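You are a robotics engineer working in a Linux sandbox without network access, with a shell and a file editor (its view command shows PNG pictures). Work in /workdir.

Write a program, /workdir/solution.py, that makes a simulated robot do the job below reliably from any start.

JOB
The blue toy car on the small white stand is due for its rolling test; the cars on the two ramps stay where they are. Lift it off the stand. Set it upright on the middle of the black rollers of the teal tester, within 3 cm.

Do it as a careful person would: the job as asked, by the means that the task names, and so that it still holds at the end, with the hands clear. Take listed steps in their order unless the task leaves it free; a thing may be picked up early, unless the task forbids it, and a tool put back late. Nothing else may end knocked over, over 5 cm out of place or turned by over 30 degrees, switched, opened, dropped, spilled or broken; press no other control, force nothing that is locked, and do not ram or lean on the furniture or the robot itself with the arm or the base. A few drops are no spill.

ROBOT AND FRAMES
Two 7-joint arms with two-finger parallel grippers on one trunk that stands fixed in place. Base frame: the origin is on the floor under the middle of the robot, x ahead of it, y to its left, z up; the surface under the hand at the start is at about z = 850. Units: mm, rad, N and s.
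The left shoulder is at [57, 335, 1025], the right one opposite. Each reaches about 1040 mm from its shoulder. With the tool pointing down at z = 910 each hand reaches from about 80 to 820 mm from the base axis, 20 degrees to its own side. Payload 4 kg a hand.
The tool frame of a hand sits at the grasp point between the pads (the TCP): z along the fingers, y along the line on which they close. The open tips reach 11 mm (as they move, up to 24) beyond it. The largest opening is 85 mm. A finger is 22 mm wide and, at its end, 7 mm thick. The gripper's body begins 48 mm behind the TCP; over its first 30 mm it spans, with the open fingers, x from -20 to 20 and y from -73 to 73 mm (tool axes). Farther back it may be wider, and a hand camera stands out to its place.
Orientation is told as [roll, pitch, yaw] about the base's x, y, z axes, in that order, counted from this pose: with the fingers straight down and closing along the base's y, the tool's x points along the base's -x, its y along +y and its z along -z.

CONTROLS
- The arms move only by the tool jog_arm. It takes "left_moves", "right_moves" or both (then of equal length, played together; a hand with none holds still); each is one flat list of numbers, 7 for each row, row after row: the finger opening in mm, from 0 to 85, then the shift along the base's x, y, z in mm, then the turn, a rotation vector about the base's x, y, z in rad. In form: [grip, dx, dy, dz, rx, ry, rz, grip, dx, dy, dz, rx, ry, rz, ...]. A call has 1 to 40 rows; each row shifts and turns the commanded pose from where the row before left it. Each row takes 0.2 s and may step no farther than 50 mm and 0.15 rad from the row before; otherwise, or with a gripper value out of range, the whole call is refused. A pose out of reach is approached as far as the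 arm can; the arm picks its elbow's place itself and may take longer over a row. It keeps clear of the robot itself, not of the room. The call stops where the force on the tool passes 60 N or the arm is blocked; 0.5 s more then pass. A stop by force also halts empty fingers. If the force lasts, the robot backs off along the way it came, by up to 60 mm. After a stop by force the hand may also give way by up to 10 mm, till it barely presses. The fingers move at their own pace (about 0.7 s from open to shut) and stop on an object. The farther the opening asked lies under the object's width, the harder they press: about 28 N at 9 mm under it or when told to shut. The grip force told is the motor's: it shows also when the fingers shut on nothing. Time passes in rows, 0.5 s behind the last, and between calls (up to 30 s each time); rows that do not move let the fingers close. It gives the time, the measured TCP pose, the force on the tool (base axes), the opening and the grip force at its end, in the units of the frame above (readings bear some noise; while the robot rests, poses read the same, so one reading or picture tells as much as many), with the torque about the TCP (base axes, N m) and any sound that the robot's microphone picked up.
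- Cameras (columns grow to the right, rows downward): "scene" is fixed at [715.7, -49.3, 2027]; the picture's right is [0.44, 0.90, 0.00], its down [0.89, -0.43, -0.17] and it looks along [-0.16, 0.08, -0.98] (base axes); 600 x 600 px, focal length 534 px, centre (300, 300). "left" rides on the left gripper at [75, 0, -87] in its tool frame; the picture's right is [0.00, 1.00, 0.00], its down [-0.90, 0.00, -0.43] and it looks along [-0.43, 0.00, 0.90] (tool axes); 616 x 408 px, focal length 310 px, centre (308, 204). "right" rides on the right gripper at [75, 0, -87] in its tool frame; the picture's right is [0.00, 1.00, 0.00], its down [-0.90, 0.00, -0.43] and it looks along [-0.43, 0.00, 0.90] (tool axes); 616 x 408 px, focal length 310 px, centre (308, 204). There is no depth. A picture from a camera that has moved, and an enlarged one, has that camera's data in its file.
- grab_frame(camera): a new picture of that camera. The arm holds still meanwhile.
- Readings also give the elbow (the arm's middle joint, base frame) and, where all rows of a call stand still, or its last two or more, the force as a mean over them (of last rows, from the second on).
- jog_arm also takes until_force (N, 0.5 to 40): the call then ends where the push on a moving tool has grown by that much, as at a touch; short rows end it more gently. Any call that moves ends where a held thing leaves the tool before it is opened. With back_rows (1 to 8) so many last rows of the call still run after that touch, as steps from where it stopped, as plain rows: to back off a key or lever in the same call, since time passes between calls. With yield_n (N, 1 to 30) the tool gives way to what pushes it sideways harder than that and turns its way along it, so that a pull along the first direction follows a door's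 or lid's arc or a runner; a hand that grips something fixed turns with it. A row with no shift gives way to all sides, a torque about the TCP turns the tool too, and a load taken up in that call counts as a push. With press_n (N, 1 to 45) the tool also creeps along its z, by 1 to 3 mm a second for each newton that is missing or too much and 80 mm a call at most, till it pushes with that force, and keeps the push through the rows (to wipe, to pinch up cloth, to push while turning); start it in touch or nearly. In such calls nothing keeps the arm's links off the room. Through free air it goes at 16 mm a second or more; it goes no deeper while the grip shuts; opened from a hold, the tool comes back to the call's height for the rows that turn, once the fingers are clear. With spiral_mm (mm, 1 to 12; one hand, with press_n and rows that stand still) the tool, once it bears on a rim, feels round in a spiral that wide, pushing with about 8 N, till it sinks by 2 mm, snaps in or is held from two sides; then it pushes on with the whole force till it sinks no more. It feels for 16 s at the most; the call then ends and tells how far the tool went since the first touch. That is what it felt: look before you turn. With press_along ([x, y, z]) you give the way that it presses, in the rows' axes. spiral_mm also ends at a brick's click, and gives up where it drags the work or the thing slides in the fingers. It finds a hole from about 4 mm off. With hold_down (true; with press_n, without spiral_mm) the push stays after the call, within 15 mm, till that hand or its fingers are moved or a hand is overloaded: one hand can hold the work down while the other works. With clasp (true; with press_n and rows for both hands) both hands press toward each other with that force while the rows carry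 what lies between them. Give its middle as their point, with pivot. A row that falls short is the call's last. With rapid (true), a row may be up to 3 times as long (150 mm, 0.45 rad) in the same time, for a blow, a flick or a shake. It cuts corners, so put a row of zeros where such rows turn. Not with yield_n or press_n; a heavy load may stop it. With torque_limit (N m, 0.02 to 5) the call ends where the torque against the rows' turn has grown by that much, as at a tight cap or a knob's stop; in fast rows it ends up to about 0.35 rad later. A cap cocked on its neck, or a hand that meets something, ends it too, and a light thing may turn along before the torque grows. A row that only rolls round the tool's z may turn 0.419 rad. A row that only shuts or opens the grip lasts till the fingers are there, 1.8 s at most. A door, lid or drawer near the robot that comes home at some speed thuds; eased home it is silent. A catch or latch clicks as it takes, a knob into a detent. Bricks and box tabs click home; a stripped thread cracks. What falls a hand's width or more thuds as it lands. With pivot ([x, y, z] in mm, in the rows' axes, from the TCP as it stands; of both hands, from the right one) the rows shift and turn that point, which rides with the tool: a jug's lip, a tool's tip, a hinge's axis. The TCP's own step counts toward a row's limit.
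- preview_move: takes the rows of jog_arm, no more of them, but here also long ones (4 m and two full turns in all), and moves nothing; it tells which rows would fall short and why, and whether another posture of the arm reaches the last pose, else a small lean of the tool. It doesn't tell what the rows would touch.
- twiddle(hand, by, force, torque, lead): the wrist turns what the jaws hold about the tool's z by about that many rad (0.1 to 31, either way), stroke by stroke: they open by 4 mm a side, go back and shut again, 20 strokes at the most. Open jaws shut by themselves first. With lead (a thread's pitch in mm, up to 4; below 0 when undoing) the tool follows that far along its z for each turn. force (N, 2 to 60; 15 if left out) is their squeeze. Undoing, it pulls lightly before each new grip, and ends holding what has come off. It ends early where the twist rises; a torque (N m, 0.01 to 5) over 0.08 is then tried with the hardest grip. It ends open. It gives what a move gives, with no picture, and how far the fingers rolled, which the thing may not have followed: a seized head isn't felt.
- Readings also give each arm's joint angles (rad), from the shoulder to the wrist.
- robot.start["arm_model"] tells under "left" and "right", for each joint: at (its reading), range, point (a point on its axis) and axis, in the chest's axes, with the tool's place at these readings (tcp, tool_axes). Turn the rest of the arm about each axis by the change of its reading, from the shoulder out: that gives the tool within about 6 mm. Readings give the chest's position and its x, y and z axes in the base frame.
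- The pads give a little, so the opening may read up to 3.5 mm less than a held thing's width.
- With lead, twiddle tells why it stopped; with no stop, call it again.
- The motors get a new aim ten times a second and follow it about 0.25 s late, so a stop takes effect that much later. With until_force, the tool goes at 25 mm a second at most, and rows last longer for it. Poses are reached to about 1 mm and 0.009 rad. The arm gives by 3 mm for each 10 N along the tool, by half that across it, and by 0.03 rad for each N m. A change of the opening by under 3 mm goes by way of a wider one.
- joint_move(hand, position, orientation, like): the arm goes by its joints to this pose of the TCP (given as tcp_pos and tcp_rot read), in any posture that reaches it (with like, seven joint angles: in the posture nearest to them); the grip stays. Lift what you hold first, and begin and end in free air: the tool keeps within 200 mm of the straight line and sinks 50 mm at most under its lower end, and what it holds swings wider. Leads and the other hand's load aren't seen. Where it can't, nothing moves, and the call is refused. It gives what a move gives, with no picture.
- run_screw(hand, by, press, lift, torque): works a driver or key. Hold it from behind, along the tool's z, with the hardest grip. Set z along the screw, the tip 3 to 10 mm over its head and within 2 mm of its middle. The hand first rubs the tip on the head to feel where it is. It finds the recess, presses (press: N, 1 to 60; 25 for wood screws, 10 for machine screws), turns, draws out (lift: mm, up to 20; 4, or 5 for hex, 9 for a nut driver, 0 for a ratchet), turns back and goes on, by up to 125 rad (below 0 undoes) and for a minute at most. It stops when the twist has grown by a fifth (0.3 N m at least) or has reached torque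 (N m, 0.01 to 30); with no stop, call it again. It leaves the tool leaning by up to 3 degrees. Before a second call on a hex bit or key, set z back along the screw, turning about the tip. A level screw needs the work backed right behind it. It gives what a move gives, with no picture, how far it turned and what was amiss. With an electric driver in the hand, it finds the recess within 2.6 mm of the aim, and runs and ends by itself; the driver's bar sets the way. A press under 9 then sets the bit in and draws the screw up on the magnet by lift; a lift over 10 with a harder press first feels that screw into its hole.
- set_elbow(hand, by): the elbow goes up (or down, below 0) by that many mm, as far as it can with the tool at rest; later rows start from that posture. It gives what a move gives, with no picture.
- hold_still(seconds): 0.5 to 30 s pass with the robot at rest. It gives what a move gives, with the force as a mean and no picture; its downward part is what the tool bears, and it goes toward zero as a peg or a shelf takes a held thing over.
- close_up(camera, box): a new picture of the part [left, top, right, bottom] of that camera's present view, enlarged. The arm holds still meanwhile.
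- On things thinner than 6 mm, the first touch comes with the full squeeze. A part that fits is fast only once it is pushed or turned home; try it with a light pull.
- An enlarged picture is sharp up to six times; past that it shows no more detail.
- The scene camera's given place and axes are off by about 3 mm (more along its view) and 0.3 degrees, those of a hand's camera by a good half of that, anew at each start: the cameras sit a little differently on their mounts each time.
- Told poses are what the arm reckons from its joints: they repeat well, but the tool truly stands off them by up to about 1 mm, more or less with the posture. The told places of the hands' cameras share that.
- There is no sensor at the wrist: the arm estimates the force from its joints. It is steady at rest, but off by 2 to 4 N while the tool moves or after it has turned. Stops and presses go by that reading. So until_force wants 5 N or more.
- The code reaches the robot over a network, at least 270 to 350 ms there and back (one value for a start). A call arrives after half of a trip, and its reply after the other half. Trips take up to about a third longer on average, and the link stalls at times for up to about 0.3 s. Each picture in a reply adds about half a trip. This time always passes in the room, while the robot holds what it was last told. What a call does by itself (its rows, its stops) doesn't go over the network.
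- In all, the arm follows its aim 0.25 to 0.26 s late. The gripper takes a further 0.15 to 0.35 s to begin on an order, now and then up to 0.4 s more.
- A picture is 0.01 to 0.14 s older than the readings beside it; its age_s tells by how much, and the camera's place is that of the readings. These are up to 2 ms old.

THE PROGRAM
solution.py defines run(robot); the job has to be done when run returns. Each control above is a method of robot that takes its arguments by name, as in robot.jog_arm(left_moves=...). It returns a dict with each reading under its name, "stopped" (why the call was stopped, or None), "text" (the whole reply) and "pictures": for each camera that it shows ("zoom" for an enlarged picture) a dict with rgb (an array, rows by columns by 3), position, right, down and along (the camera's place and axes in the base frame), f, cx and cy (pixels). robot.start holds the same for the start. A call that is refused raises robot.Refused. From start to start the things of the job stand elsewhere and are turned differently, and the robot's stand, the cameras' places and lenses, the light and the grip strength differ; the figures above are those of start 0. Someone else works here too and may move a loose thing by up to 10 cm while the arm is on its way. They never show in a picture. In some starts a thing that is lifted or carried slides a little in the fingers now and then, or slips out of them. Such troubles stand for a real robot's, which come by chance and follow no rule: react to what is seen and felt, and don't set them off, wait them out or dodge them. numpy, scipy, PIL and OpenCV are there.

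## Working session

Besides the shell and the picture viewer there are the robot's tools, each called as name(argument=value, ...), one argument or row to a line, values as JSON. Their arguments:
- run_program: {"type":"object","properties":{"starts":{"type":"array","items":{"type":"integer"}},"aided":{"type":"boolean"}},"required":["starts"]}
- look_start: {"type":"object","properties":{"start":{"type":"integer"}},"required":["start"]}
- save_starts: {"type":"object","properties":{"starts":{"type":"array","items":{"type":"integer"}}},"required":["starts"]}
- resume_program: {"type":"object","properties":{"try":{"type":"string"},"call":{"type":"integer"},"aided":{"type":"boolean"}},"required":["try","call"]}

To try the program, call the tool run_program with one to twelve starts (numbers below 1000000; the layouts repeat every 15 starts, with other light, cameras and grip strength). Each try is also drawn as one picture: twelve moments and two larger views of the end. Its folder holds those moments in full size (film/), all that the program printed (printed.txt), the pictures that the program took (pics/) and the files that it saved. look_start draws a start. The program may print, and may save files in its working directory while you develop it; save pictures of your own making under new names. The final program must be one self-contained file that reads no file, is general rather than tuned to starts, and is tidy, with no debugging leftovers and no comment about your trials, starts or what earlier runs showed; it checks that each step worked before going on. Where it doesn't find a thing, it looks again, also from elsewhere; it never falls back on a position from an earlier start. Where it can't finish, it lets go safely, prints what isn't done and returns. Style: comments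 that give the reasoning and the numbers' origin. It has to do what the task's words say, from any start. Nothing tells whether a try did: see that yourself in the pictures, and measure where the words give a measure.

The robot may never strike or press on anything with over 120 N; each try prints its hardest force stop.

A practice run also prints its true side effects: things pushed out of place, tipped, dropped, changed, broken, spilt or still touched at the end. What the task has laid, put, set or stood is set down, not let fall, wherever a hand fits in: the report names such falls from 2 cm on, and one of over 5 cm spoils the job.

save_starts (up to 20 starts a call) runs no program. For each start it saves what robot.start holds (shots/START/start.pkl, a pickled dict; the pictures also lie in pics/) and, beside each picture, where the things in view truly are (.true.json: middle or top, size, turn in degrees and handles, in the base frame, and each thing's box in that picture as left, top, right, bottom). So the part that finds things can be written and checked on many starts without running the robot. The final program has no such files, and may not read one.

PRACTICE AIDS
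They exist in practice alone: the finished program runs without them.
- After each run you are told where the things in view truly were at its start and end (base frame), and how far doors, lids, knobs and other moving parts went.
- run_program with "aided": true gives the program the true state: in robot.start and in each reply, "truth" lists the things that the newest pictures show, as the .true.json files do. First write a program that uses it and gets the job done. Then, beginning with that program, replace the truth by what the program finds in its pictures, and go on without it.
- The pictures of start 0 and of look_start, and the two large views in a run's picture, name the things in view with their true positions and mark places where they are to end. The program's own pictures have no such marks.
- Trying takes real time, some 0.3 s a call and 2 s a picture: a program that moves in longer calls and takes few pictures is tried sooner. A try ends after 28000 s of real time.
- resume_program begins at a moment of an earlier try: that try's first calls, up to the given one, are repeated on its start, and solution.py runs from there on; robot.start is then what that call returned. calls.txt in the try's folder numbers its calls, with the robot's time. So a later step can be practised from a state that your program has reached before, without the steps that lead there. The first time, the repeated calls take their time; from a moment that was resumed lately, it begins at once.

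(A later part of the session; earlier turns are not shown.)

```bash
cd /workdir && cat dev/main.py
```

```text
"""Move the blue toy car from its stand onto the rollers of the teal tester.

The scene camera finds the car and the tester roughly; the working hand's camera then measures
them by fitting their shapes to their coloured outlines. The hand grips the car across its doors,
checks by eye how it hangs in the fingers, sets it down by touch and looks at the result.

Poses are 4 x 4 matrices in the base frame. Lengths are in mm, angles in degrees unless named.
"""
import cv2
import numpy as np
from numpy.linalg import inv, norm
from scipy import ndimage, optimize
from scipy.spatial.transform import Rotation


class GiveUp(Exception):
    """The job cannot go on; the message tells why."""


# ---------------------------------------------------------------------------------------- poses

def shift(x, y, z):
    pose = np.eye(4)
    pose[:3, 3] = x, y, z
    return pose


def turn(x=0.0, y=0.0, z=0.0):
    """The turn by this rotation vector."""
    pose = np.eye(4)
    pose[:3, :3] = cv2.Rodrigues(np.radians([x, y, z]))[0]
    return pose


def place(pose):
    return pose[:3, 3]


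def carried(pose, points):
    """Points given in the frame of a pose, in the base frame."""
    return np.asarray(points, float) @ pose[:3, :3].T + place(pose)


def heading(pose):
    return np.degrees(np.arctan2(pose[1, 0], pose[0, 0]))


def tilt(pose):
    return np.degrees(np.arccos(np.clip(pose[2, 2], -1, 1)))


def at_height(pose, z):
    return shift(0, 0, z - pose[2, 3]) @ pose


def way(start, end):
    """The shift and the rotation vector (rad) from one pose to another, in base axes."""
    spin = Rotation.from_matrix(end[:3, :3] @ start[:3, :3].T).as_rotvec()
    return place(end) - place(start), spin


def close_to(a, b, mm, degrees):
    step, spin = way(a, b)
    return norm(step) < mm and np.degrees(norm(spin)) < degrees


def leaning(lean):
    """The tool with its fingers down, leant so that they point toward +x."""
    return turn(y=180 - lean)


# --------------------------------------------------------------------------------------- shapes

def ring(front, rear, half_width, z_front, z_rear, corner_x, corner_y):
    """Points round a rectangle with rounded corners; a few such rings span a convex body."""
    arc = np.linspace(0, np.pi / 2, 7)
    return np.vstack([
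        np.c_[x - outward * corner_x * (1 - np.cos(arc)),
              side * (half_width - corner_y * (1 - np.sin(arc))), np.full(len(arc), z)]
        for x, z, outward in ((front, z_front, -1), (rear, z_rear, 1)) for side in (-1, 1)])


BENCH_Z = 850  # given; only a first guess for the fits, which measure heights themselves

# The car, 164 x 84 x 54, as triangulated from pictures. Origin in the middle of the body, x toward
# the rear, z up.
ROOF = np.vstack([ring(-4.8, 35.2, 28.5, 26.5, 24.5, 11, 6),
                  ring(-5.6, 40.2, 27.9, 30.3, 29.9, 11, 6)])
CAR = np.vstack([ring(-80.6, 81.4, 38.1, -23, -23, 16, 22),
                 ring(-80.8, 80.2, 39.9, -5, 4.4, 15.5, 20),
                 ring(-77.8, 80.8, 40.2, 0, 0, 19, 18),
                 ring(-64.1, 59.3, 32.2, 9.5, 18, 13, 15), ROOF])
SCREWS = np.array([[-33.2, 0, 12.4], [23.8, 0, 31.5]])  # the red heads on bonnet and roof
RIDE_HEIGHT = 34  # of the origin over the bottom of the tyres

# The tester's teal housing and rails, measured likewise. Origin on the deck in the middle of the
# rollers, x away from the buttons. Each axle of the car has a pair of rollers, 50 from the middle.
TESTER = np.vstack([ring(-196.8, 96.2, 66.8, -39, -39, 4, 4),
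                    ring(-196.8, 96.2, 66.8, -16.4, -16.4, 4, 4),
                    ring(-94.9, 96.3, 65.1, 8.9, 8.9, 3, 3)])
DECK_HEIGHT = 49  # over the bench
TESTER_TOP = 17   # the blocks on the rails, over the deck
SEAT_HEIGHT = 35  # the car's origin over the deck, with its wheels between the rollers

# The hand camera's given mount: its right, down and viewing axes and its place in the tool frame.
MOUNT = shift(75, 0, -87.2) @ turn(y=-25.5) @ turn(z=90)

# Edges of an open finger pad that the hand camera sees against the room, in the tool frame: from,
# to, outward. The pad is 22 wide and 7 thick and ends 11 beyond the TCP, with rounded corners.
PAD_EDGES = [((10.2, 44, 9.1), (10.2, 48.5, 9.1), (0, 0, 1)),
             ((7, 42.6, 11.3), (-6, 42.6, 11.3), (0, 0, 1)),
             ((-11, 42.6, 5), (-11, 42.6, -5), (-1, 0, 0)),
             ((-11, 42.6, -7), (-11, 42.6, -20), (-1, 0, 0))]


# --------------------------------------------------------------------------------------- seeing

# An outline is described by how far it extends in each of these directions of the picture. That
# depends only on its convex hull, so windows, wheel arches and highlights do not matter.
DIRECTIONS = np.array([[np.cos(a), np.sin(a)] for a in np.radians(np.arange(0, 360, 7.5))])


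def patches(mask, least=12):
    """The pixels (column, row) of each connected patch, largest first, specks left out."""
    mask = cv2.morphologyEx(mask.astype(np.uint8), cv2.MORPH_CLOSE, np.ones((3, 3)))
    mask = cv2.morphologyEx(mask, cv2.MORPH_OPEN, np.ones((3, 3)))
    labels, _ = ndimage.label(mask)
    found = [np.c_[columns, rows] for rows, columns
             in ndimage.value_indices(labels, ignore_value=0).values() if len(rows) >= least]
    return sorted(found, key=len, reverse=True)


class View:
    """A picture, its camera, and its patches of the colours that matter."""

    def __init__(self, picture):
        self.camera = shift(*picture["position"])
        self.camera[:3, :3] = Rotation.from_matrix(
            np.c_[picture["right"], picture["down"], picture["along"]]).as_matrix()
        self.focal = picture["f"]
        self.centre = np.array([picture["cx"], picture["cy"]]) - 0.5  # to pixel middles
        self.size = np.array(picture["rgb"].shape[1::-1])

        # The pale bench fills most of the bright part of any view. Dividing by its colour takes
        # out the camera's cast and exposure.
        rgb = cv2.GaussianBlur(picture["rgb"].astype(np.float32), (0, 0), 0.7)
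        high, low = rgb.max(2), rgb.min(2)
        pale = (low > 0.68 * high) & (high < 250) & (high > 0.5 * np.percentile(high, 95))
        white = np.median(rgb[pale], axis=0) if pale.any() else np.float32(200)
        hue, colour, self.light = cv2.split(cv2.cvtColor(rgb / white, cv2.COLOR_RGB2HSV))

        # The paint then has the hue 209, the tester 190 and the roof 46.
        lit = self.light > 0.22
        self.blue = patches(lit & (hue > 200) & (hue < 222) & (colour > 0.45))
        self.teal = patches(lit & (hue > 170) & (hue < 200) & (colour > 0.22))
        self.yellow = patches(lit & (hue > 32) & (hue < 70) & (colour > 0.28))
        self.red = patches(lit & ((hue > 335) | (hue < 12)) & (colour > 0.4))

    def project(self, points):
        local = (points - place(self.camera)) @ self.camera[:3, :3]
        return self.centre + self.focal * local[..., :2] / np.maximum(local[..., 2:], 1)

    def on_level(self, pixels, z):
        """Where the rays of these pixels come down to a height; far off if they never do."""
        rays = np.c_[(pixels - self.centre) / self.focal, np.ones(len(pixels))]
        rays = rays @ self.camera[:3, :3].T
        return place(self.camera) + rays * (z - self.camera[2, 3]) / np.minimum(rays[:, 2:], -0.01)

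    def pixel_size(self, point):
        return max((point - place(self.camera)) @ self.camera[:3, 2], 1) / self.focal

    def inside(self, pixels):
        return ((pixels > 2) & (pixels < self.size - 3)).all(axis=-1)

    def extents(self, pixels):
        """How far the pixels extend in each direction, and where the frame does not cut them."""
        along = pixels @ DIRECTIONS.T
        return along.max(0), self.inside(pixels[along.argmax(0)])

    def within(self, found, points, margin):
        """Those patches whose middle lies in the outline of these points, give or take mm."""
        hull = cv2.convexHull(self.project(points).astype(np.float32))
        limit = -margin / self.pixel_size(points.mean(0))
        return [p for p in found if cv2.pointPolygonTest(hull, tuple(p.mean(0)), True) > limit]

    def narrow_to(self, points, margin):
        """Forget all blue and yellow outside the outline of these points, give or take px."""
        hull = cv2.convexHull(self.project(points).round().astype(np.int32))
        region = cv2.fillConvexPoly(np.zeros(self.light.shape, np.uint8), hull, 1)
        region = cv2.polylines(region, [hull], True, 1, 2 * margin) > 0
        for found in (self.blue, self.yellow):
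            kept = [pixels[region[pixels[:, 1], pixels[:, 0]]] for pixels in found]
            found[:] = [pixels for pixels in kept if len(pixels)]


def fit(view, guess, slack, outlines, marks=()):
    """The pose at which shapes best match their pixels, and the misfit (about 1 if they do).

    outlines pairs each shape with its pixels; marks are points that show as red spots. slack says
    how far the guess may be off: along its x, y and z, then about them.
    """
    seen = [(shape, *view.extents(cv2.convexHull(pixels.astype(np.int32))[:, 0]))
            for shape, pixels in outlines]
    noise = 0.7 + 0.4 / view.pixel_size(place(guess))  # px: blur, plus 0.4 mm for the shapes
    spots = []

    def moved(by):
        return guess @ shift(*by[:3]) @ turn(*by[3:])

    def gaps(pose):
        found = [2 * (view.project(carried(pose, mark)) - spot) for mark, spot in spots]
        for shape, extents, whole in seen:
            expected, visible = view.extents(view.project(carried(pose, shape)))
            found.append((expected - extents - 0.3) * (whole & visible))  # 0.3: a pixel's rim
        return np.concatenate(found) / noise

    def residuals(by, tolerance):
        gap = gaps(moved(by))  # gaps beyond the tolerance count less: a finger may hide a part
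        return np.r_[gap / (1 + (gap / tolerance) ** 2) ** 0.35, by / slack]

    by = optimize.least_squares(residuals, np.zeros(6), x_scale=slack, args=[8], max_nfev=30).x
    for mark in marks:
        expected = view.project(carried(moved(by), mark))
        middles = [(p.min(0) + p.max(0)) / 2 for p in view.red]
        spots += [(mark, spot) for spot in middles  # a screw's head has a radius of 4.5
                  if norm(spot - expected) * view.pixel_size(place(guess)) < 4.5][:1]
    by = optimize.least_squares(residuals, by, x_scale=slack, args=[1.5], max_nfev=30).x
    gap = np.abs(gaps(moved(by)))
    gap = gap[gap > 0]
    return moved(by), np.minimum(gap, 10).mean() if len(gap) >= 12 else np.inf


def long_axis(points):
    """The heading in which points on a level spread most."""
    x, y = np.linalg.eigh(np.cov(points[:, :2].T))[1][:, 1]
    return np.degrees(np.arctan2(y, x))


GOOD_FIT = 2.0  # outlines that miss by twice their noise on average belong to something else
LEVEL = np.array([30, 30, 10, 0.1, 0.1, 20])   # slack of a thing that stands level
ANYHOW = np.array([30, 30, 15, 15, 15, 20])    # of one that may lie in any way
GRIPPED = np.array([10, 0.5, 10, 0.2, 3, 0.2]) # flat pads let a thing only slide and pitch


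def fit_tester(view, guess):
    """The tester's pose near a guess, or None."""
    pose = guess
    for margin in (40, 10):  # the black blocks cut the teal rails into several patches
        parts = view.within(view.teal, carried(pose, TESTER), margin)
        if not parts:
            return None
        pose, misfit = fit(view, pose, LEVEL, [(TESTER, np.vstack(parts))])

    def brightness(x, z):
        spots = view.project(carried(pose, [(x, y, z) for y in range(-30, 31, 10)]))
        return np.median(ndimage.map_coordinates(view.light, spots.T[::-1], order=1))

    # The outline is much the same either way round. The four rollers settle it: they are about a
    # quarter as bright as the deck between them, the teal nearly two thirds.
    black = max(brightness(x, 4) for x in (-63, -37, 37, 63)) < 0.5 * brightness(0, 0)
    return pose if misfit < GOOD_FIT and black else None


def find_tester(view):
    """The tester's pose anywhere in a view, or None."""
    z = BENCH_Z + DECK_HEIGHT
    parts = [view.on_level(patch, z) for patch in view.teal]
    for part in parts[:3]:
        # No part is farther from another than the housing is long.
        points = np.vstack([p for p in parts if norm(p.mean(0) - part.mean(0)) < 290])
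        for flip in (0, 180):  # most of the teal is at the end with the buttons
            guess = shift(*points.mean(0)) @ turn(z=long_axis(points) + flip) @ shift(85, 0, 0)
            pose = fit_tester(view, guess)
            if pose is not None:
                return pose
    return None


def fit_car(view, guess, slack):
    """The car's pose near a guess, and its misfit."""
    body = view.within(view.blue, carried(guess, CAR), 3)
    if not body:
        return guess, np.inf
    roof = view.within(view.yellow, carried(guess, ROOF), 8)
    outlines = [(CAR, np.vstack(body + roof))] + ([(ROOF, np.vstack(roof))] if roof else [])
    pose, misfit = fit(view, guess, slack, outlines, SCREWS)
    # The body alone fits either way round, so a roof that should be in plain view has to be there.
    from_above = (inv(pose) @ view.camera)[2, 3] > 60
    if not roof and from_above and view.inside(view.project(carried(pose, ROOF))).all():
        return pose, np.inf
    return pose, misfit


def fit_resting_car(view, guesses):
    """The pose of a car that is not held, from the best of some guesses, or None."""
    fits = [fit_car(view, fit_car(view, guess, ANYHOW)[0], ANYHOW) for guess in guesses]
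    pose, misfit = min(fits, key=lambda found: found[1])
    if misfit >= GOOD_FIT:
        return None
    # One view tells tilt less well than place, so a level pose is taken if it fits about as well.
    level, level_misfit = fit_car(view, shift(*place(pose)) @ turn(z=heading(pose)), LEVEL)
    return level if level_misfit < misfit + 0.15 else pose


def find_car(view, near=None):
    """The pose of the car that stands alone, or None: those on the ramps stand in close rows.

    With near, a pose at which it was last seen, it has to lie within 300 of that, as it will
    after being moved by 10 cm or after a fall. Without it, the whole car has to be in view.
    """
    z = BENCH_Z + 60
    blobs = []
    for patch in view.blue:
        points = view.on_level(patch, z)
        middle = np.median(points, axis=0)
        if len(patch) * view.pixel_size(middle) ** 2 > 1200:  # mm2: a tenth of a car from above
            blobs.append((patch, points, middle))
    for patch, points, middle in blobs:
        wanted = view.inside(patch).all() if near is None else norm(middle - place(near)) < 300
        alone = not any(110 < norm(other - middle) < 260 for _, _, other in blobs)
        if wanted and alone:
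            for rolls in ((0,), (-90, 90, 180)):
                pose = fit_resting_car(view, [
                    shift(*middle) @ turn(z=long_axis(points) + flip) @ turn(x=roll)
                    for flip in (0, 180) for roll in rolls])
                if pose is not None:
                    return pose
    return None


def mount_error(view, brightest):
    """How far a hand's camera sits off its given mount, in tool axes.

    The open fingers clear the car by 2 a side, and the mount is off by as much. But the pads' place
    on the tool is known: the true mount is the one that puts their edges where dark meets bright.
    """
    tool = view.camera @ inv(MOUNT)
    points, normals = [], []
    for edge in PAD_EDGES:
        for side in (-1, 1):
            start, end, outward = np.array(edge) * [1, side, 1]
            a, b, out = view.project(carried(tool, [start, end, start + outward]))
            normal = np.array([a[1] - b[1], b[0] - a[0]]) / norm(b - a)
            points += list(np.linspace(start, end, 7))
            normals += [normal * np.sign(normal @ (out - a))] * 7
    points, normals = np.array(points), np.array(normals)

    def contrast(errors, span):
        pixels = view.project(carried(tool, points - errors[..., None, :]))
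        outer, inner = (ndimage.map_coordinates(brightest, (pixels + s * normals).T[::-1], order=1)
                        for s in (span, -span))
        return (outer - inner).mean(0)

    grid = np.mgrid[-7:8, -7:8, -7:8].reshape(3, -1).T  # four times the usual error
    rough = grid[contrast(grid, 2).argmax()]
    return optimize.minimize(lambda error: -contrast(error, 1), rough, method="Nelder-Mead",
                             options={"initial_simplex": rough + 0.7 * np.eye(4, 3)}).x


# --------------------------------------------------------------------------------------- moving

OPEN, SHUT = 85, 0
MAX_ROWS = 40    # of one call
ROW_TURN = 0.1   # rad; 0.15 are allowed
FAST, STEADY, SLOW = 35, 22, 5  # mm a row: in free air, with the car, feeling for a touch


class Hand:
    """One arm with its gripper and camera."""

    def __init__(self, robot, side):
        self.robot, self.side = robot, side
        self.outward = 1 if side == "left" else -1
        self.opening = OPEN
        self.pose = self._read(robot.start)
        self.brightest = View(robot.start["pictures"][side]).light
        self.mount_error = np.zeros(3)

    def _read(self, reply):
        """Note the fingers' width and return the measured pose."""
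        self.width = reply[f"{self.side}_grip_width"]
        roll, pitch, yaw = np.degrees(reply[f"{self.side}_tcp_rot"])
        return (shift(*reply[f"{self.side}_tcp_pos"])
                @ turn(z=yaw) @ turn(y=pitch) @ turn(x=roll) @ leaning(0))

    def _moves(self, rows):
        return {f"{self.side}_moves": [float(v) for row in rows for v in (self.opening, *row)]}

    def _legs(self, poses):
        return [np.concatenate(way(a, b)) for a, b in zip((self.pose, *poses), poses)]

    def can_reach(self, *poses):
        reply = self.robot.preview_move(**self._moves(self._legs(poses)))
        return "fall short" not in reply["text"]

    def move(self, *poses, step=FAST, **options):
        """Go through the poses in straight lines; tell whether the hand got to the last."""
        rows = []
        for leg in self._legs(poses):
            count = int(max(norm(leg[:3]) / step, norm(leg[3:]) / ROW_TURN)) + 1
            rows += [leg / count] * count
        for first in range(0, len(rows), MAX_ROWS):
            reply = self.robot.jog_arm(**self._moves(rows[first:first + MAX_ROWS]), **options)
            if reply["stopped"]:
                break
        measured = self._read(reply)
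        arrived = not reply["stopped"] and close_to(measured, poses[-1], 5, 3)
        self.pose = poses[-1] if arrived else measured  # the next rows count from here
        return arrived

    def set_fingers(self, opening):
        self.opening = opening
        self._read(self.robot.jog_arm(**self._moves([np.zeros(6)])))

    def look(self):
        """A new view from this hand, with the camera's mount corrected."""
        view = View(self.robot.grab_frame(camera=self.side)["pictures"][self.side])
        # Counting the next move from this very reading cancels the arm's own error of place.
        self.pose = view.camera @ inv(MOUNT)
        if self.width > OPEN - 0.5:
            # Only the fingers stay dark in all views, so dark things behind them drop out.
            self.brightest = np.maximum(self.brightest, view.light)
            self.mount_error = mount_error(view, np.minimum(self.brightest, 1))
        view.camera = self.pose @ shift(*self.mount_error) @ MOUNT
        return view


# -------------------------------------------------------------------------------------- the job

TRAVEL_Z = BENCH_Z + 240  # fingertips clear the bench's tallest thing, a screwdriver of 213
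SHOULDER = np.array([57, 335])  # the left one, given
LEANS = (30, 40, 15)  # straight down, the tester is out of reach; past 40 the camera gets too low
CLEARANCE = 20        # under the carried tyres, enough for the car to slide a little
ATTEMPTS = 6


def grips():
    """Tool poses in the car's frame that hold it across the doors, the best first.

    The pads go as deep as they can, since the car may slide: their tips end 15 under the TCP and
    the stand's lips 24 under the car's origin. From the rear the gripper's body leans over the
    roof, so the TCP has to stay farther back and higher.
    """
    for end in (shift(0, 0, -6), shift(10, 0, -2) @ turn(z=180)):
        for lean in LEANS:
            yield end @ leaning(lean)


def backed_off(tool, distance):
    return tool @ shift(0, 0, -distance)


class Job:
    def __init__(self, robot):
        self.robot = robot
        self.hands = [Hand(robot, "right"), Hand(robot, "left")]
        self.hand = self.hands[0]
        self.tester = None
        self.car = None   # where it was last seen
        self.held = None  # its pose in the tool's frame while it is gripped

    def do(self):
        first_view = View(self.robot.start["pictures"]["scene"])
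        self.tester = self.search("the tester", find_tester, first_view)
        self.car = self.search("the car on the stand", find_car, first_view)
        self.hand, idle = self.hands if self.tester[1, 3] < 0 else self.hands[::-1]
        self.park(idle)
        self.measure_tester()
        for _ in range(ATTEMPTS):
            if self.pick() and self.carry():
                self.set_down()
            self.let_go()
            self.locate_car()
            if self.car_is_seated():
                off = norm(place(inv(self.tester) @ self.car)[:2])
                print(f"Done: the car stands on the rollers, {off:.0f} mm from their middle.")
                return
            print("The car is not on the rollers yet; trying again from where it is now.")
        raise GiveUp(f"{ATTEMPTS} attempts failed")

    # Looking.

    def travel(self, target):
        """Bring the empty hand to a pose by a way over everything on the bench."""
        hand = self.hand
        path = [target]
        if norm(way(hand.pose, target)[0][:2]) > 120:
            path = [at_height(p, TRAVEL_Z) for p in (hand.pose, target) if p[2, 3] < TRAVEL_Z] + path
        return hand.can_reach(*path) and hand.move(*path)

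    def park(self, hand):
        """Swing a hand out to its own side, away from the work and the scene camera's view."""
        shoulder = SHOULDER * [1, hand.outward]
        x, y = place(hand.pose)[:2] - shoulder
        bearing = np.degrees(np.arctan2(y, x))
        if bearing * hand.outward < 15:
            # Turned outward by this much, the wrist stays as far from its stops as at the start.
            yaw = 45 if hand.side == "left" else -45
            spot = place(shift(*shoulder, TRAVEL_Z + 40) @ turn(z=20 * hand.outward) @ shift(300, 0, 0))
            lifted = at_height(hand.pose, max(hand.pose[2, 3], TRAVEL_Z))
            if not hand.move(lifted, shift(*spot) @ turn(z=yaw) @ leaning(0)):
                print(f"The {hand.side} hand did not get all the way aside.")

    def scene_view(self):
        return View(self.robot.grab_frame(camera="scene")["pictures"]["scene"])

    def search(self, name, find, first_view):
        """Look for a thing: in this view, from above with the arms aside, then with the hand."""
        def views():
            yield first_view
            yield self.scene_view()
            for hand in self.hands:
                self.park(hand)
            yield self.scene_view()
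            shoulder = shift(*SHOULDER * [1, self.hand.outward], TRAVEL_Z + 40)
            for bearing in (0, 25, 50):
                swung = shoulder @ turn(z=-bearing * self.hand.outward)
                if self.travel(swung @ shift(560, 0, 0) @ leaning(15)):
                    yield self.hand.look()

        for view in views():
            pose = find(view)
            if pose is not None:
                return pose
        raise GiveUp(f"{name} is nowhere to be seen")

    def measure_tester(self):
        """The rails leave the car 8 a side, less than the scene camera may be off: look closer."""
        middle = self.tester @ shift(-50, 0, 0)  # of the whole housing
        if middle[0, 0] < 0:
            middle = middle @ turn(z=180)
        for back, lean in ((105, 15), (130, 22), (80, 10)):  # all of it shows above the fingers
            if self.travel(at_height(middle @ shift(-back, 0, 0) @ leaning(lean), TRAVEL_Z)):
                pose = fit_tester(self.hand.look(), self.tester)
                if pose is not None:
                    self.tester = pose
                    return
        raise GiveUp("the hand's camera does not see the tester's rollers free")

    def locate_car(self):
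        """Find the car anew; it may have been moved or have fallen since the last look."""
        view, last = self.hand.look(), self.car
        self.car = fit_resting_car(view, [last])
        if self.car is None:
            self.car = self.search("the car", lambda v: find_car(v, last), view)

    def locate_held_car(self):
        """See how the car hangs in the fingers; tell whether it is still there."""
        if self.hand.width < 60:  # the doors are 81 apart
            self.held = None
            return False
        view = self.hand.look()
        self.car = self.hand.pose @ self.held
        # The cars on the ramps show right behind this one, which slides out along the fingers.
        slid = self.hand.pose @ shift(0, 0, 20) @ self.held
        view.narrow_to(np.vstack([carried(self.car, CAR), carried(slid, CAR)]), 10)
        pose, misfit = fit_car(view, fit_car(view, self.car, GRIPPED)[0], GRIPPED)
        if misfit < GOOD_FIT:
            self.car, self.held = pose, inv(self.hand.pose) @ pose
        return True

    def car_is_seated(self):
        """Level, in line and with the wheels down between the rollers: far inside the 3 cm."""
        car = inv(self.tester) @ self.car
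        x, y, z = place(car)
        in_line = abs(car[1, 0]) < np.sin(np.radians(10))
        return np.hypot(x, y) < 12 and abs(z - SEAT_HEIGHT) < 6 and tilt(car) < 6 and in_line

    # Handling.

    def seat(self, held):
        """The car's pose on the rollers, whichever way round has the fingers pointing ahead."""
        seats = [self.tester @ shift(0, 0, SEAT_HEIGHT) @ turn(z=flip) for flip in (0, 180)]
        return min(seats, key=lambda seat: (seat @ inv(held))[0, 0])

    def carry_path(self, car, held):
        """Tool poses that lift the car just over the tester's top and bring it over its seat."""
        z = self.tester[2, 3] + TESTER_TOP + CLEARANCE + RIDE_HEIGHT
        return [at_height(pose, z) @ inv(held) for pose in (car, self.seat(held))]

    def choose_grip(self):
        for grip in grips():
            tool, held = self.car @ grip, inv(grip)
            if self.hand.can_reach(backed_off(tool, 170), tool, *self.carry_path(self.car, held),
                                   self.seat(held) @ grip):
                return grip
        raise GiveUp("the arm cannot reach both the car and the tester")

    def pick(self):
        """Grip the car across its doors; tell whether the fingers hold it."""
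        hand = self.hand
        if tilt(self.car) > 45:
            raise GiveUp("the car lies on its side")
        grip, planned = self.choose_grip(), self.car
        # From 170 the camera sees the car even if it was moved. At 50 the fingertips are just
        # over its shoulders; the hand looks and corrects until it is lined up there.
        if not self.travel(backed_off(self.car @ grip, 170)):
            return False
        for _ in range(5):
            self.locate_car()
            if not close_to(self.car, planned, 40, 20):
                return False
            hover = backed_off(self.car @ grip, 50)
            sideways = abs((inv(hover) @ hand.pose)[1, 3])
            if sideways < 1.0 and close_to(hand.pose, hover, 4, 2):
                break
            if not hand.move(hover, step=STEADY):
                return False
        # 8 N is twice what the force reading is off by in motion.
        if not hand.move(hover, self.car @ grip, step=SLOW, until_force=8):
            if not close_to(hand.pose, self.car @ grip, 6, 3):
                return False
        hand.set_fingers(SHUT)
        self.held = inv(grip)
        return hand.width > 60

    def carry(self):
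        """Lift the car and bring it over the rollers; tell whether it is there, in the fingers."""
        for leg in (0, 1):
            arrived = self.hand.move(self.carry_path(self.car, self.held)[leg], step=STEADY)
            self.car = self.hand.pose @ self.held
            if not (self.locate_held_car() and arrived):
                return False
        return True

    def set_down(self):
        """Lower the car until the rollers push back; 4 more than needed make sure of the touch."""
        over = self.carry_path(self.car, self.held)[1]
        seated = self.seat(self.held) @ inv(self.held)
        over = at_height(over, min(over[2, 3], self.hand.pose[2, 3]))
        self.hand.move(over, shift(0, 0, -4) @ seated, step=SLOW, until_force=6)
        self.car = self.hand.pose @ self.held

    def let_go(self):
        hand = self.hand
        if hand.opening != OPEN:
            hand.set_fingers(OPEN)
        self.held = None
        distance = 170 - (inv(hand.pose) @ self.car)[2, 3]
        if distance > 30:
            hand.move(backed_off(hand.pose, distance), step=STEADY)


def run(robot):
    job = Job(robot)
    try:
        job.do()
    except (GiveUp, robot.Refused) as reason:
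        print(f"Not done: the car is not set on the rollers ({reason}).")
```

```bash
cd /workdir && cat dev/trace.py; cat runs/006_start31/printed.txt; cut -c1-260 runs/006_start31/trace.txt; ls runs/006_start31/pics
```

```text
# ---- development trace
_log=[]
def _p(P): return None if P is None else f"{np.round(place(P),1).tolist()} h{heading(P):.1f} t{tilt(P):.1f}"
def _wrap(cls,name,after):
    f=getattr(cls,name)
    def g(self,*a,**k):
        r=f(self,*a,**k); _log.append(f"  {name}: {r if isinstance(r,(bool,np.bool_)) else ''} {after(self)}"); return r
    setattr(cls,name,g)
_wrap(Job,'locate_car',lambda s:_p(s.car)); _wrap(Job,'measure_tester',lambda s:_p(s.tester)+str(s.hand.mount_error.round(1)))
_wrap(Job,'locate_held_car',lambda s:f"{_p(s.car)} held {None if s.held is None else np.round(place(s.held),1)}")
class _R:
    def __init__(s,r): s.r=r; s.start=r.start; s.Refused=r.Refused; s.n=0
    def __getattr__(s,n):
        def g(**k):
            r=getattr(s.r,n)(**k); s.n+=1
            if n in('jog_arm','joint_move'):
                h=k.get('hand') or ('left' if 'left_moves' in k else 'right')
                ex=[l for l in r['text'].split('\n') if not l.startswith(('left','right','chest','time_s'))]
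                _log.append(f"{s.n} {r['time_s']} {h[0]} {r[h+'_tcp_pos']} {r[h+'_tcp_rot']} F{r[h+'_contact_force']} w{r[h+'_grip_width']} g{r[h+'_grip_force']} q{np.round(r[h+'_joint angles'],1).tolist()} {[e[:130] for e in ex] or ''}")
            elif n=='preview_move' and 'short' in r['text']: _log.append(f"{s.n} {r['text'][:150]}")
            elif n=='grab_frame' and 'truth' in r: _log.append(f"{s.n} truth {[(t['centre'],t['yaw']+90,t['tilt']) for t in r['truth'] if t['name']=='toy car' and t['centre'][1]<520]}")
            return r
        return g
_run=run
def run(robot):
    try: _run(_R(robot))
    finally: open('trace.txt','w').write('\n'.join(_log)+'\n')
The car is not on the rollers yet; trying again from where it is now.
The car is not on the rollers yet; trying again from where it is now.
The car is not on the rollers yet; trying again from where it is now.
The car is not on the rollers yet; trying again from where it is now.
The car is not on the rollers yet; trying again from where it is now.
The car is not on the rollers yet; trying again from where it is now.
Not done: the car is not set on the rollers (6 attempts failed).
1 3.3 l [338.1, 438.3, 1130.1] [-0.004, -0.002, 0.785] F[-0.2, 1.7, -1.7] w85.0 g0.0 q[-0.5, -0.0, -0.1, 1.6, -0.0, 1.6, 2.7] 
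3 6.7 r [644.9, -114.4, 1089.9] [-0.003, -0.263, 0.005] F[1.9, 0.9, -1.4] w85.0 g0.1 q[0.1, 0.7, -0.7, 0.9, 0.6, 1.5, 2.5] 
  measure_tester:  [787.1, -115.0, 895.7] h-0.1 t0.1[-0.3 -0.3  1.5]
7 11.9 r [549.2, 126.9, 1059.5] [-0.001, -0.525, 0.957] F[1.2, -1.3, 0.0] w85.0 g0.0 q[0.2, 0.7, -1.0, 1.2, 0.7, 1.0, 3.0] 
  locate_car:  [586.1, 191.8, 914.1] h54.9 t2.0
9 14.5 r [573.2, 173.6, 952.5] [-0.002, -0.49, 0.965] F[0.9, -1.2, 0.1] w85.0 g0.0 q[0.3, 0.9, -0.9, 1.2, 0.8, 0.9, 2.9] 
  locate_car:  [586.4, 192.3, 913.4] h54.9 t0.0
11 18.2 r [585.5, 193.0, 907.4] [-0.007, -0.518, 0.96] F[0.4, 0.6, 0.5] w85.0 g0.0 q[0.4, 1.0, -0.8, 1.2, 0.8, 0.8, 2.9] 
12 20.1 r [586.0, 192.4, 907.9] [-0.007, -0.518, 0.96] F[-0.3, 0.5, 0.2] w81.2 g35.5 q[0.4, 1.0, -0.8, 1.2, 0.8, 0.8, 2.9] 
13 21.7 r [585.5, 192.7, 961.3] [-0.007, -0.518, 0.96] F[1.3, -1.7, -2.9] w81.2 g35.9 q[0.4, 0.9, -0.9, 1.1, 0.8, 0.9, 2.9] 
  locate_held_car: True [585.7, 191.7, 967.2] h54.8 t0.3 held [-3.   0.  -5.2]
15 26.1 r [745.6, -53.0, 961.5] [0.005, -0.524, 0.192] F[0.9, 0.6, -1.6] w0.0 g29.4 q[0.2, 0.8, -0.6, 1.1, 0.8, 0.9, 2.5] ['stopped in row 15 (right hand): the held thing left the tool; the commanded pose is now the measured one']
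  locate_held_car: False [745.6, -53.0, 967.5] h11.1 t0.2 held None
16 27.9 r [745.0, -51.0, 961.1] [0.005, -0.524, 0.194] F[0.2, 1.5, -1.6] w85.0 g0.0 q[0.2, 0.8, -0.6, 1.1, 0.8, 0.9, 2.5] 
17 30.3 r [659.7, -68.8, 1113.2] [0.005, -0.524, 0.194] F[-0.8, 2.8, -2.1] w85.0 g0.1 q[0.1, 0.6, -0.7, 1.1, 0.6, 1.1, 2.5] 
  locate_car:  [767.4, 69.4, 881.5] h29.1 t0.0
21 33.9 r [693.0, 28.6, 1024.1] [-0.007, -0.527, 0.513] F[0.0, 0.7, -0.6] w85.0 g0.2 q[0.2, 0.8, -0.7, 1.1, 0.7, 1.0, 2.7] 
  locate_car:  [765.1, 68.3, 883.6] h29.9 t2.3
23 36.6 r [745.6, 57.5, 922.4] [0.013, -0.485, 0.512] F[-0.2, -0.7, -1.6] w85.0 g0.0 q[0.3, 1.0, -0.7, 0.9, 0.7, 0.9, 2.8] 
  locate_car:  [766.0, 68.4, 883.3] h29.7 t0.0
25 39.1 r [744.4, 56.8, 920.8] [0.0, -0.525, 0.524] F[-0.2, -0.4, -1.0] w85.0 g0.0 q[0.3, 1.0, -0.7, 1.0, 0.8, 0.8, 2.8] 
  locate_car:  [766.1, 68.7, 883.7] h29.6 t0.0
27 40.7 r [745.4, 57.0, 921.7] [-0.007, -0.518, 0.52] F[0.0, 0.0, 0.0] w85.0 g0.0 q[0.3, 1.0, -0.7, 0.9, 0.8, 0.9, 2.8] 
  locate_car:  [766.1, 68.6, 883.3] h29.7 t0.0
29 44.6 r [767.2, 69.5, 878.7] [0.0, -0.525, 0.515] F[-1.0, 0.2, -0.3] w85.0 g0.1 q[0.3, 1.1, -0.6, 0.9, 0.8, 0.8, 2.8] 
30 46.5 r [766.5, 69.4, 878.7] [0.0, -0.525, 0.515] F[-0.9, -0.2, 0.5] w81.5 g35.4 q[0.3, 1.1, -0.6, 0.9, 0.8, 0.8, 2.8] 
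31 48.7 r [766.3, 69.5, 961.7] [0.002, -0.527, 0.517] F[-0.3, 0.1, -1.6] w8.4 g1.4 q[0.3, 1.0, -0.7, 0.7, 0.7, 1.0, 2.9] ['stopped in row 4 (right hand): the held thing left the tool; the commanded pose is now the measured one']
  locate_held_car: False [766.3, 69.5, 967.7] h29.7 t0.2 held None
32 50.5 r [766.4, 69.4, 961.7] [0.002, -0.527, 0.517] F[-0.4, 0.1, -1.5] w85.0 g0.1 q[0.3, 1.0, -0.7, 0.7, 0.7, 1.0, 2.9] 
33 52.9 r [689.7, 25.6, 1112.9] [0.002, -0.529, 0.517] F[0.9, 0.6, -2.3] w85.0 g0.1 q[0.2, 0.7, -0.8, 0.8, 0.6, 1.2, 2.9] 
  locate_car:  [771.3, 70.7, 882.0] h28.1 t0.0
37 56.2 r [696.9, 32.3, 1025.6] [0.0, -0.525, 0.494] F[0.1, -0.8, -0.6] w85.0 g0.1 q[0.2, 0.8, -0.7, 1.0, 0.7, 1.0, 2.7] 
  locate_car:  [769.9, 69.5, 884.0] h28.5 t2.7
39 59.6 r [750.1, 58.2, 921.9] [0.0, -0.474, 0.492] F[1.3, 0.6, -2.2] w85.0 g0.0 q[0.3, 1.0, -0.7, 0.8, 0.7, 1.0, 2.8] 
  locate_car:  [770.7, 70.0, 883.5] h28.5 t0.1
41 61.2 r [748.2, 58.3, 920.4] [-0.002, -0.527, 0.503] F[-0.1, -1.0, -1.6] w85.0 g0.0 q[0.3, 1.0, -0.6, 0.9, 0.7, 0.8, 2.8] 
  locate_car:  [770.7, 69.9, 883.5] h28.5 t0.0
43 65.0 r [771.4, 70.5, 877.8] [-0.005, -0.522, 0.497] F[0.6, 1.3, 0.6] w85.0 g0.0 q[0.3, 1.1, -0.6, 0.8, 0.8, 0.8, 2.8] 
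44 66.9 r [771.0, 70.7, 878.3] [-0.005, -0.523, 0.497] F[0.2, 1.3, 0.4] w81.5 g35.6 q[0.3, 1.1, -0.6, 0.8, 0.8, 0.8, 2.8] 
45 69.1 r [771.8, 70.8, 962.0] [-0.002, -0.524, 0.496] F[-0.6, 0.4, 0.8] w0.0 g25.6 q[0.3, 1.1, -0.7, 0.7, 0.7, 1.0, 2.9] ['stopped in row 4 (right hand): the held thing left the tool; the commanded pose is now the measured one']
  locate_held_car: False [771.8, 70.8, 968.0] h28.4 t0.1 held None
46 71.1 r [771.9, 70.7, 962.1] [-0.002, -0.524, 0.496] F[-0.4, 0.2, 0.8] w85.0 g0.0 q[0.3, 1.1, -0.7, 0.7, 0.7, 1.0, 2.9] 
47 73.5 r [693.7, 29.4, 1113.8] [-0.002, -0.524, 0.496] F[0.9, 1.2, -0.7] w85.0 g0.0 q[0.3, 0.8, -0.7, 0.8, 0.6, 1.2, 2.9] 
  locate_car:  [770.8, 73.2, 882.2] h23.4 t0.0
51 76.9 r [693.1, 41.0, 1024.3] [0.0, -0.522, 0.413] F[-0.9, 1.9, -1.9] w85.0 g0.0 q[0.3, 0.8, -0.6, 1.0, 0.7, 1.0, 2.6] 
  locate_car:  [769.5, 72.4, 884.0] h23.4 t2.4
53 80.3 r [748.3, 62.2, 922.5] [0.004, -0.487, 0.405] F[-0.2, 1.4, -1.8] w85.0 g0.0 q[0.3, 1.0, -0.6, 0.8, 0.7, 0.9, 2.7] 
  locate_car:  [770.7, 72.8, 883.4] h23.3 t0.0
55 82.0 r [748.7, 63.7, 920.7] [-0.009, -0.518, 0.41] F[-0.3, 1.3, -1.5] w85.0 g0.1 q[0.3, 1.0, -0.6, 0.9, 0.7, 0.9, 2.6] 
  locate_car:  [770.6, 72.5, 883.3] h23.2 t0.0
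57 85.6 r [770.0, 73.9, 877.3] [0.0, -0.521, 0.407] F[1.7, -0.4, 0.7] w85.0 g0.1 q[0.4, 1.1, -0.6, 0.8, 0.7, 0.9, 2.7] 
58 87.5 r [770.0, 74.3, 877.9] [0.0, -0.527, 0.405] F[1.9, 0.9, 2.1] w81.2 g34.6 q[0.4, 1.1, -0.6, 0.8, 0.8, 0.8, 2.7] 
59 89.7 r [769.3, 75.0, 961.5] [0.003, -0.529, 0.403] F[0.5, -0.5, 0.5] w0.0 g24.8 q[0.4, 1.0, -0.6, 0.7, 0.7, 1.0, 2.7] ['stopped in row 4 (right hand): the held thing left the tool; the commanded pose is now the measured one']
  locate_held_car: False [769.3, 75.0, 967.5] h23.2 t0.3 held None
60 91.5 r [769.7, 74.4, 961.5] [0.001, -0.529, 0.403] F[0.7, -0.7, 0.0] w85.0 g0.0 q[0.4, 1.0, -0.6, 0.7, 0.7, 1.0, 2.7] 
61 93.9 r [688.8, 38.9, 1112.3] [0.001, -0.529, 0.403] F[0.3, -0.4, 0.6] w85.0 g0.1 q[0.3, 0.7, -0.7, 0.8, 0.6, 1.2, 2.7] 
  locate_car:  [776.4, 71.2, 882.1] h18.1 t0.0
65 96.5 r [695.6, 45.9, 1024.2] [0.0, -0.527, 0.321] F[-1.0, -1.2, 2.2] w85.0 g0.1 q[0.3, 0.8, -0.6, 1.0, 0.7, 1.0, 2.5] 
  locate_car:  [774.8, 70.1, 884.2] h18.1 t2.8
67 99.2 r [753.0, 63.8, 922.4] [-0.002, -0.478, 0.314] F[0.1, -1.1, 2.6] w85.0 g0.2 q[0.4, 1.0, -0.5, 0.8, 0.7, 1.0, 2.6] 
  locate_car:  [775.7, 70.4, 883.3] h18.1 t0.0
69 100.9 r [752.6, 63.1, 921.3] [-0.005, -0.52, 0.314] F[0.1, -1.1, 1.2] w85.0 g0.0 q[0.4, 1.0, -0.5, 0.9, 0.7, 0.9, 2.6] 
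  locate_car:  [775.9, 70.5, 883.2] h18.2 t0.0
71 104.7 r [776.7, 72.1, 877.7] [-0.009, -0.525, 0.326] F[1.7, 0.7, -1.4] w85.0 g0.0 q[0.4, 1.1, -0.5, 0.8, 0.7, 0.9, 2.6] 
72 106.5 r [777.0, 71.6, 878.2] [-0.009, -0.527, 0.325] F[1.8, 1.4, 0.4] w81.5 g35.8 q[0.4, 1.1, -0.5, 0.8, 0.7, 0.9, 2.6] 
73 108.8 r [776.4, 72.2, 961.8] [0.0, -0.529, 0.325] F[-0.6, 0.0, -0.1] w0.0 g28.7 q[0.4, 1.1, -0.5, 0.6, 0.7, 1.1, 2.7] ['stopped in row 4 (right hand): the held thing left the tool; the commanded pose is now the measured one']
  locate_held_car: False [776.4, 72.2, 967.8] h18.6 t0.3 held None
74 110.6 r [776.8, 71.9, 962.6] [0.0, -0.529, 0.323] F[-0.2, 0.2, -0.2] w85.0 g0.0 q[0.4, 1.1, -0.5, 0.6, 0.7, 1.1, 2.7] 
75 113.0 r [692.5, 43.3, 1112.7] [0.0, -0.529, 0.324] F[1.3, 1.3, -0.2] w85.0 g0.0 q[0.4, 0.8, -0.6, 0.8, 0.6, 1.2, 2.7] 
  locate_car:  [778.3, 72.9, 881.9] h18.3 t0.0
79 115.7 r [698.0, 47.0, 1025.1] [-0.004, -0.529, 0.323] F[0.0, 0.0, 0.7] w85.0 g0.1 q[0.4, 0.8, -0.6, 1.0, 0.7, 1.0, 2.6] 
  locate_car:  [776.6, 71.9, 883.9] h18.5 t2.6
81 118.2 r [755.5, 65.2, 922.8] [0.002, -0.476, 0.32] F[1.5, 1.0, 0.0] w85.0 g0.1 q[0.4, 1.0, -0.5, 0.7, 0.7, 1.0, 2.6] 
  locate_car:  [777.6, 72.2, 883.4] h18.4 t0.0
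83 119.9 r [753.2, 63.7, 920.8] [-0.005, -0.525, 0.323] F[-0.2, 0.7, 0.4] w85.0 g0.0 q[0.4, 1.0, -0.5, 0.9, 0.7, 0.9, 2.6] 
  locate_car:  [778.1, 72.2, 883.2] h18.3 t0.0
85 123.8 r [778.8, 72.8, 877.9] [0.002, -0.525, 0.32] F[1.9, -2.3, 0.9] w85.0 g0.0 q[0.4, 1.1, -0.5, 0.8, 0.7, 0.9, 2.6] 
86 125.7 r [778.7, 73.0, 878.3] [0.002, -0.527, 0.32] F[0.8, -1.9, 1.0] w81.5 g35.2 q[0.4, 1.1, -0.5, 0.8, 0.7, 0.9, 2.6] 
87 127.8 r [778.2, 72.5, 958.8] [-0.009, -0.522, 0.326] F[0.5, -0.1, 0.1] w20.6 g1.1 q[0.4, 1.1, -0.5, 0.6, 0.7, 1.1, 2.7] ['stopped in row 4 (right hand): the held thing left the tool; the commanded pose is now the measured one']
  locate_held_car: False [778.2, 72.5, 964.8] h18.4 t0.5 held None
88 129.8 r [777.9, 72.4, 960.1] [-0.009, -0.524, 0.326] F[0.6, -0.5, 0.5] w85.0 g0.0 q[0.4, 1.1, -0.5, 0.6, 0.7, 1.1, 2.7] 
89 132.2 r [694.9, 46.8, 1111.5] [-0.009, -0.523, 0.328] F[-0.1, -1.3, -0.1] w85.0 g0.1 q[0.4, 0.8, -0.6, 0.7, 0.6, 1.3, 2.7] 
  locate_car:  [782.1, 74.7, 882.2] h22.5 t0.0
000_left.json
000_left.png
000_right.json
000_right.png
000_scene.json
000_scene.png
005_right.json
005_right.png
010_right.json
010_right.png
012_right.json
012_right.png
017_right.json
017_right.png
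022_right.json
022_right.png
027_right.json
027_right.png
030_right.json
030_right.png
032_right.json
032_right.png
034_right.json
034_right.png
042_right.json
042_right.png
047_right.json
047_right.png
049_right.json
049_right.png
051_right.json
051_right.png
060_right.json
060_right.png
064_right.json
064_right.png
067_right.json
067_right.png
069_right.json
069_right.png
077_right.json
077_right.png
082_right.json
082_right.png
084_right.json
084_right.png
086_right.json
086_right.png
094_right.json
094_right.png
098_right.json
098_right.png
101_right.json
101_right.png
103_right.json
103_right.png
110_right.json
110_right.png
```

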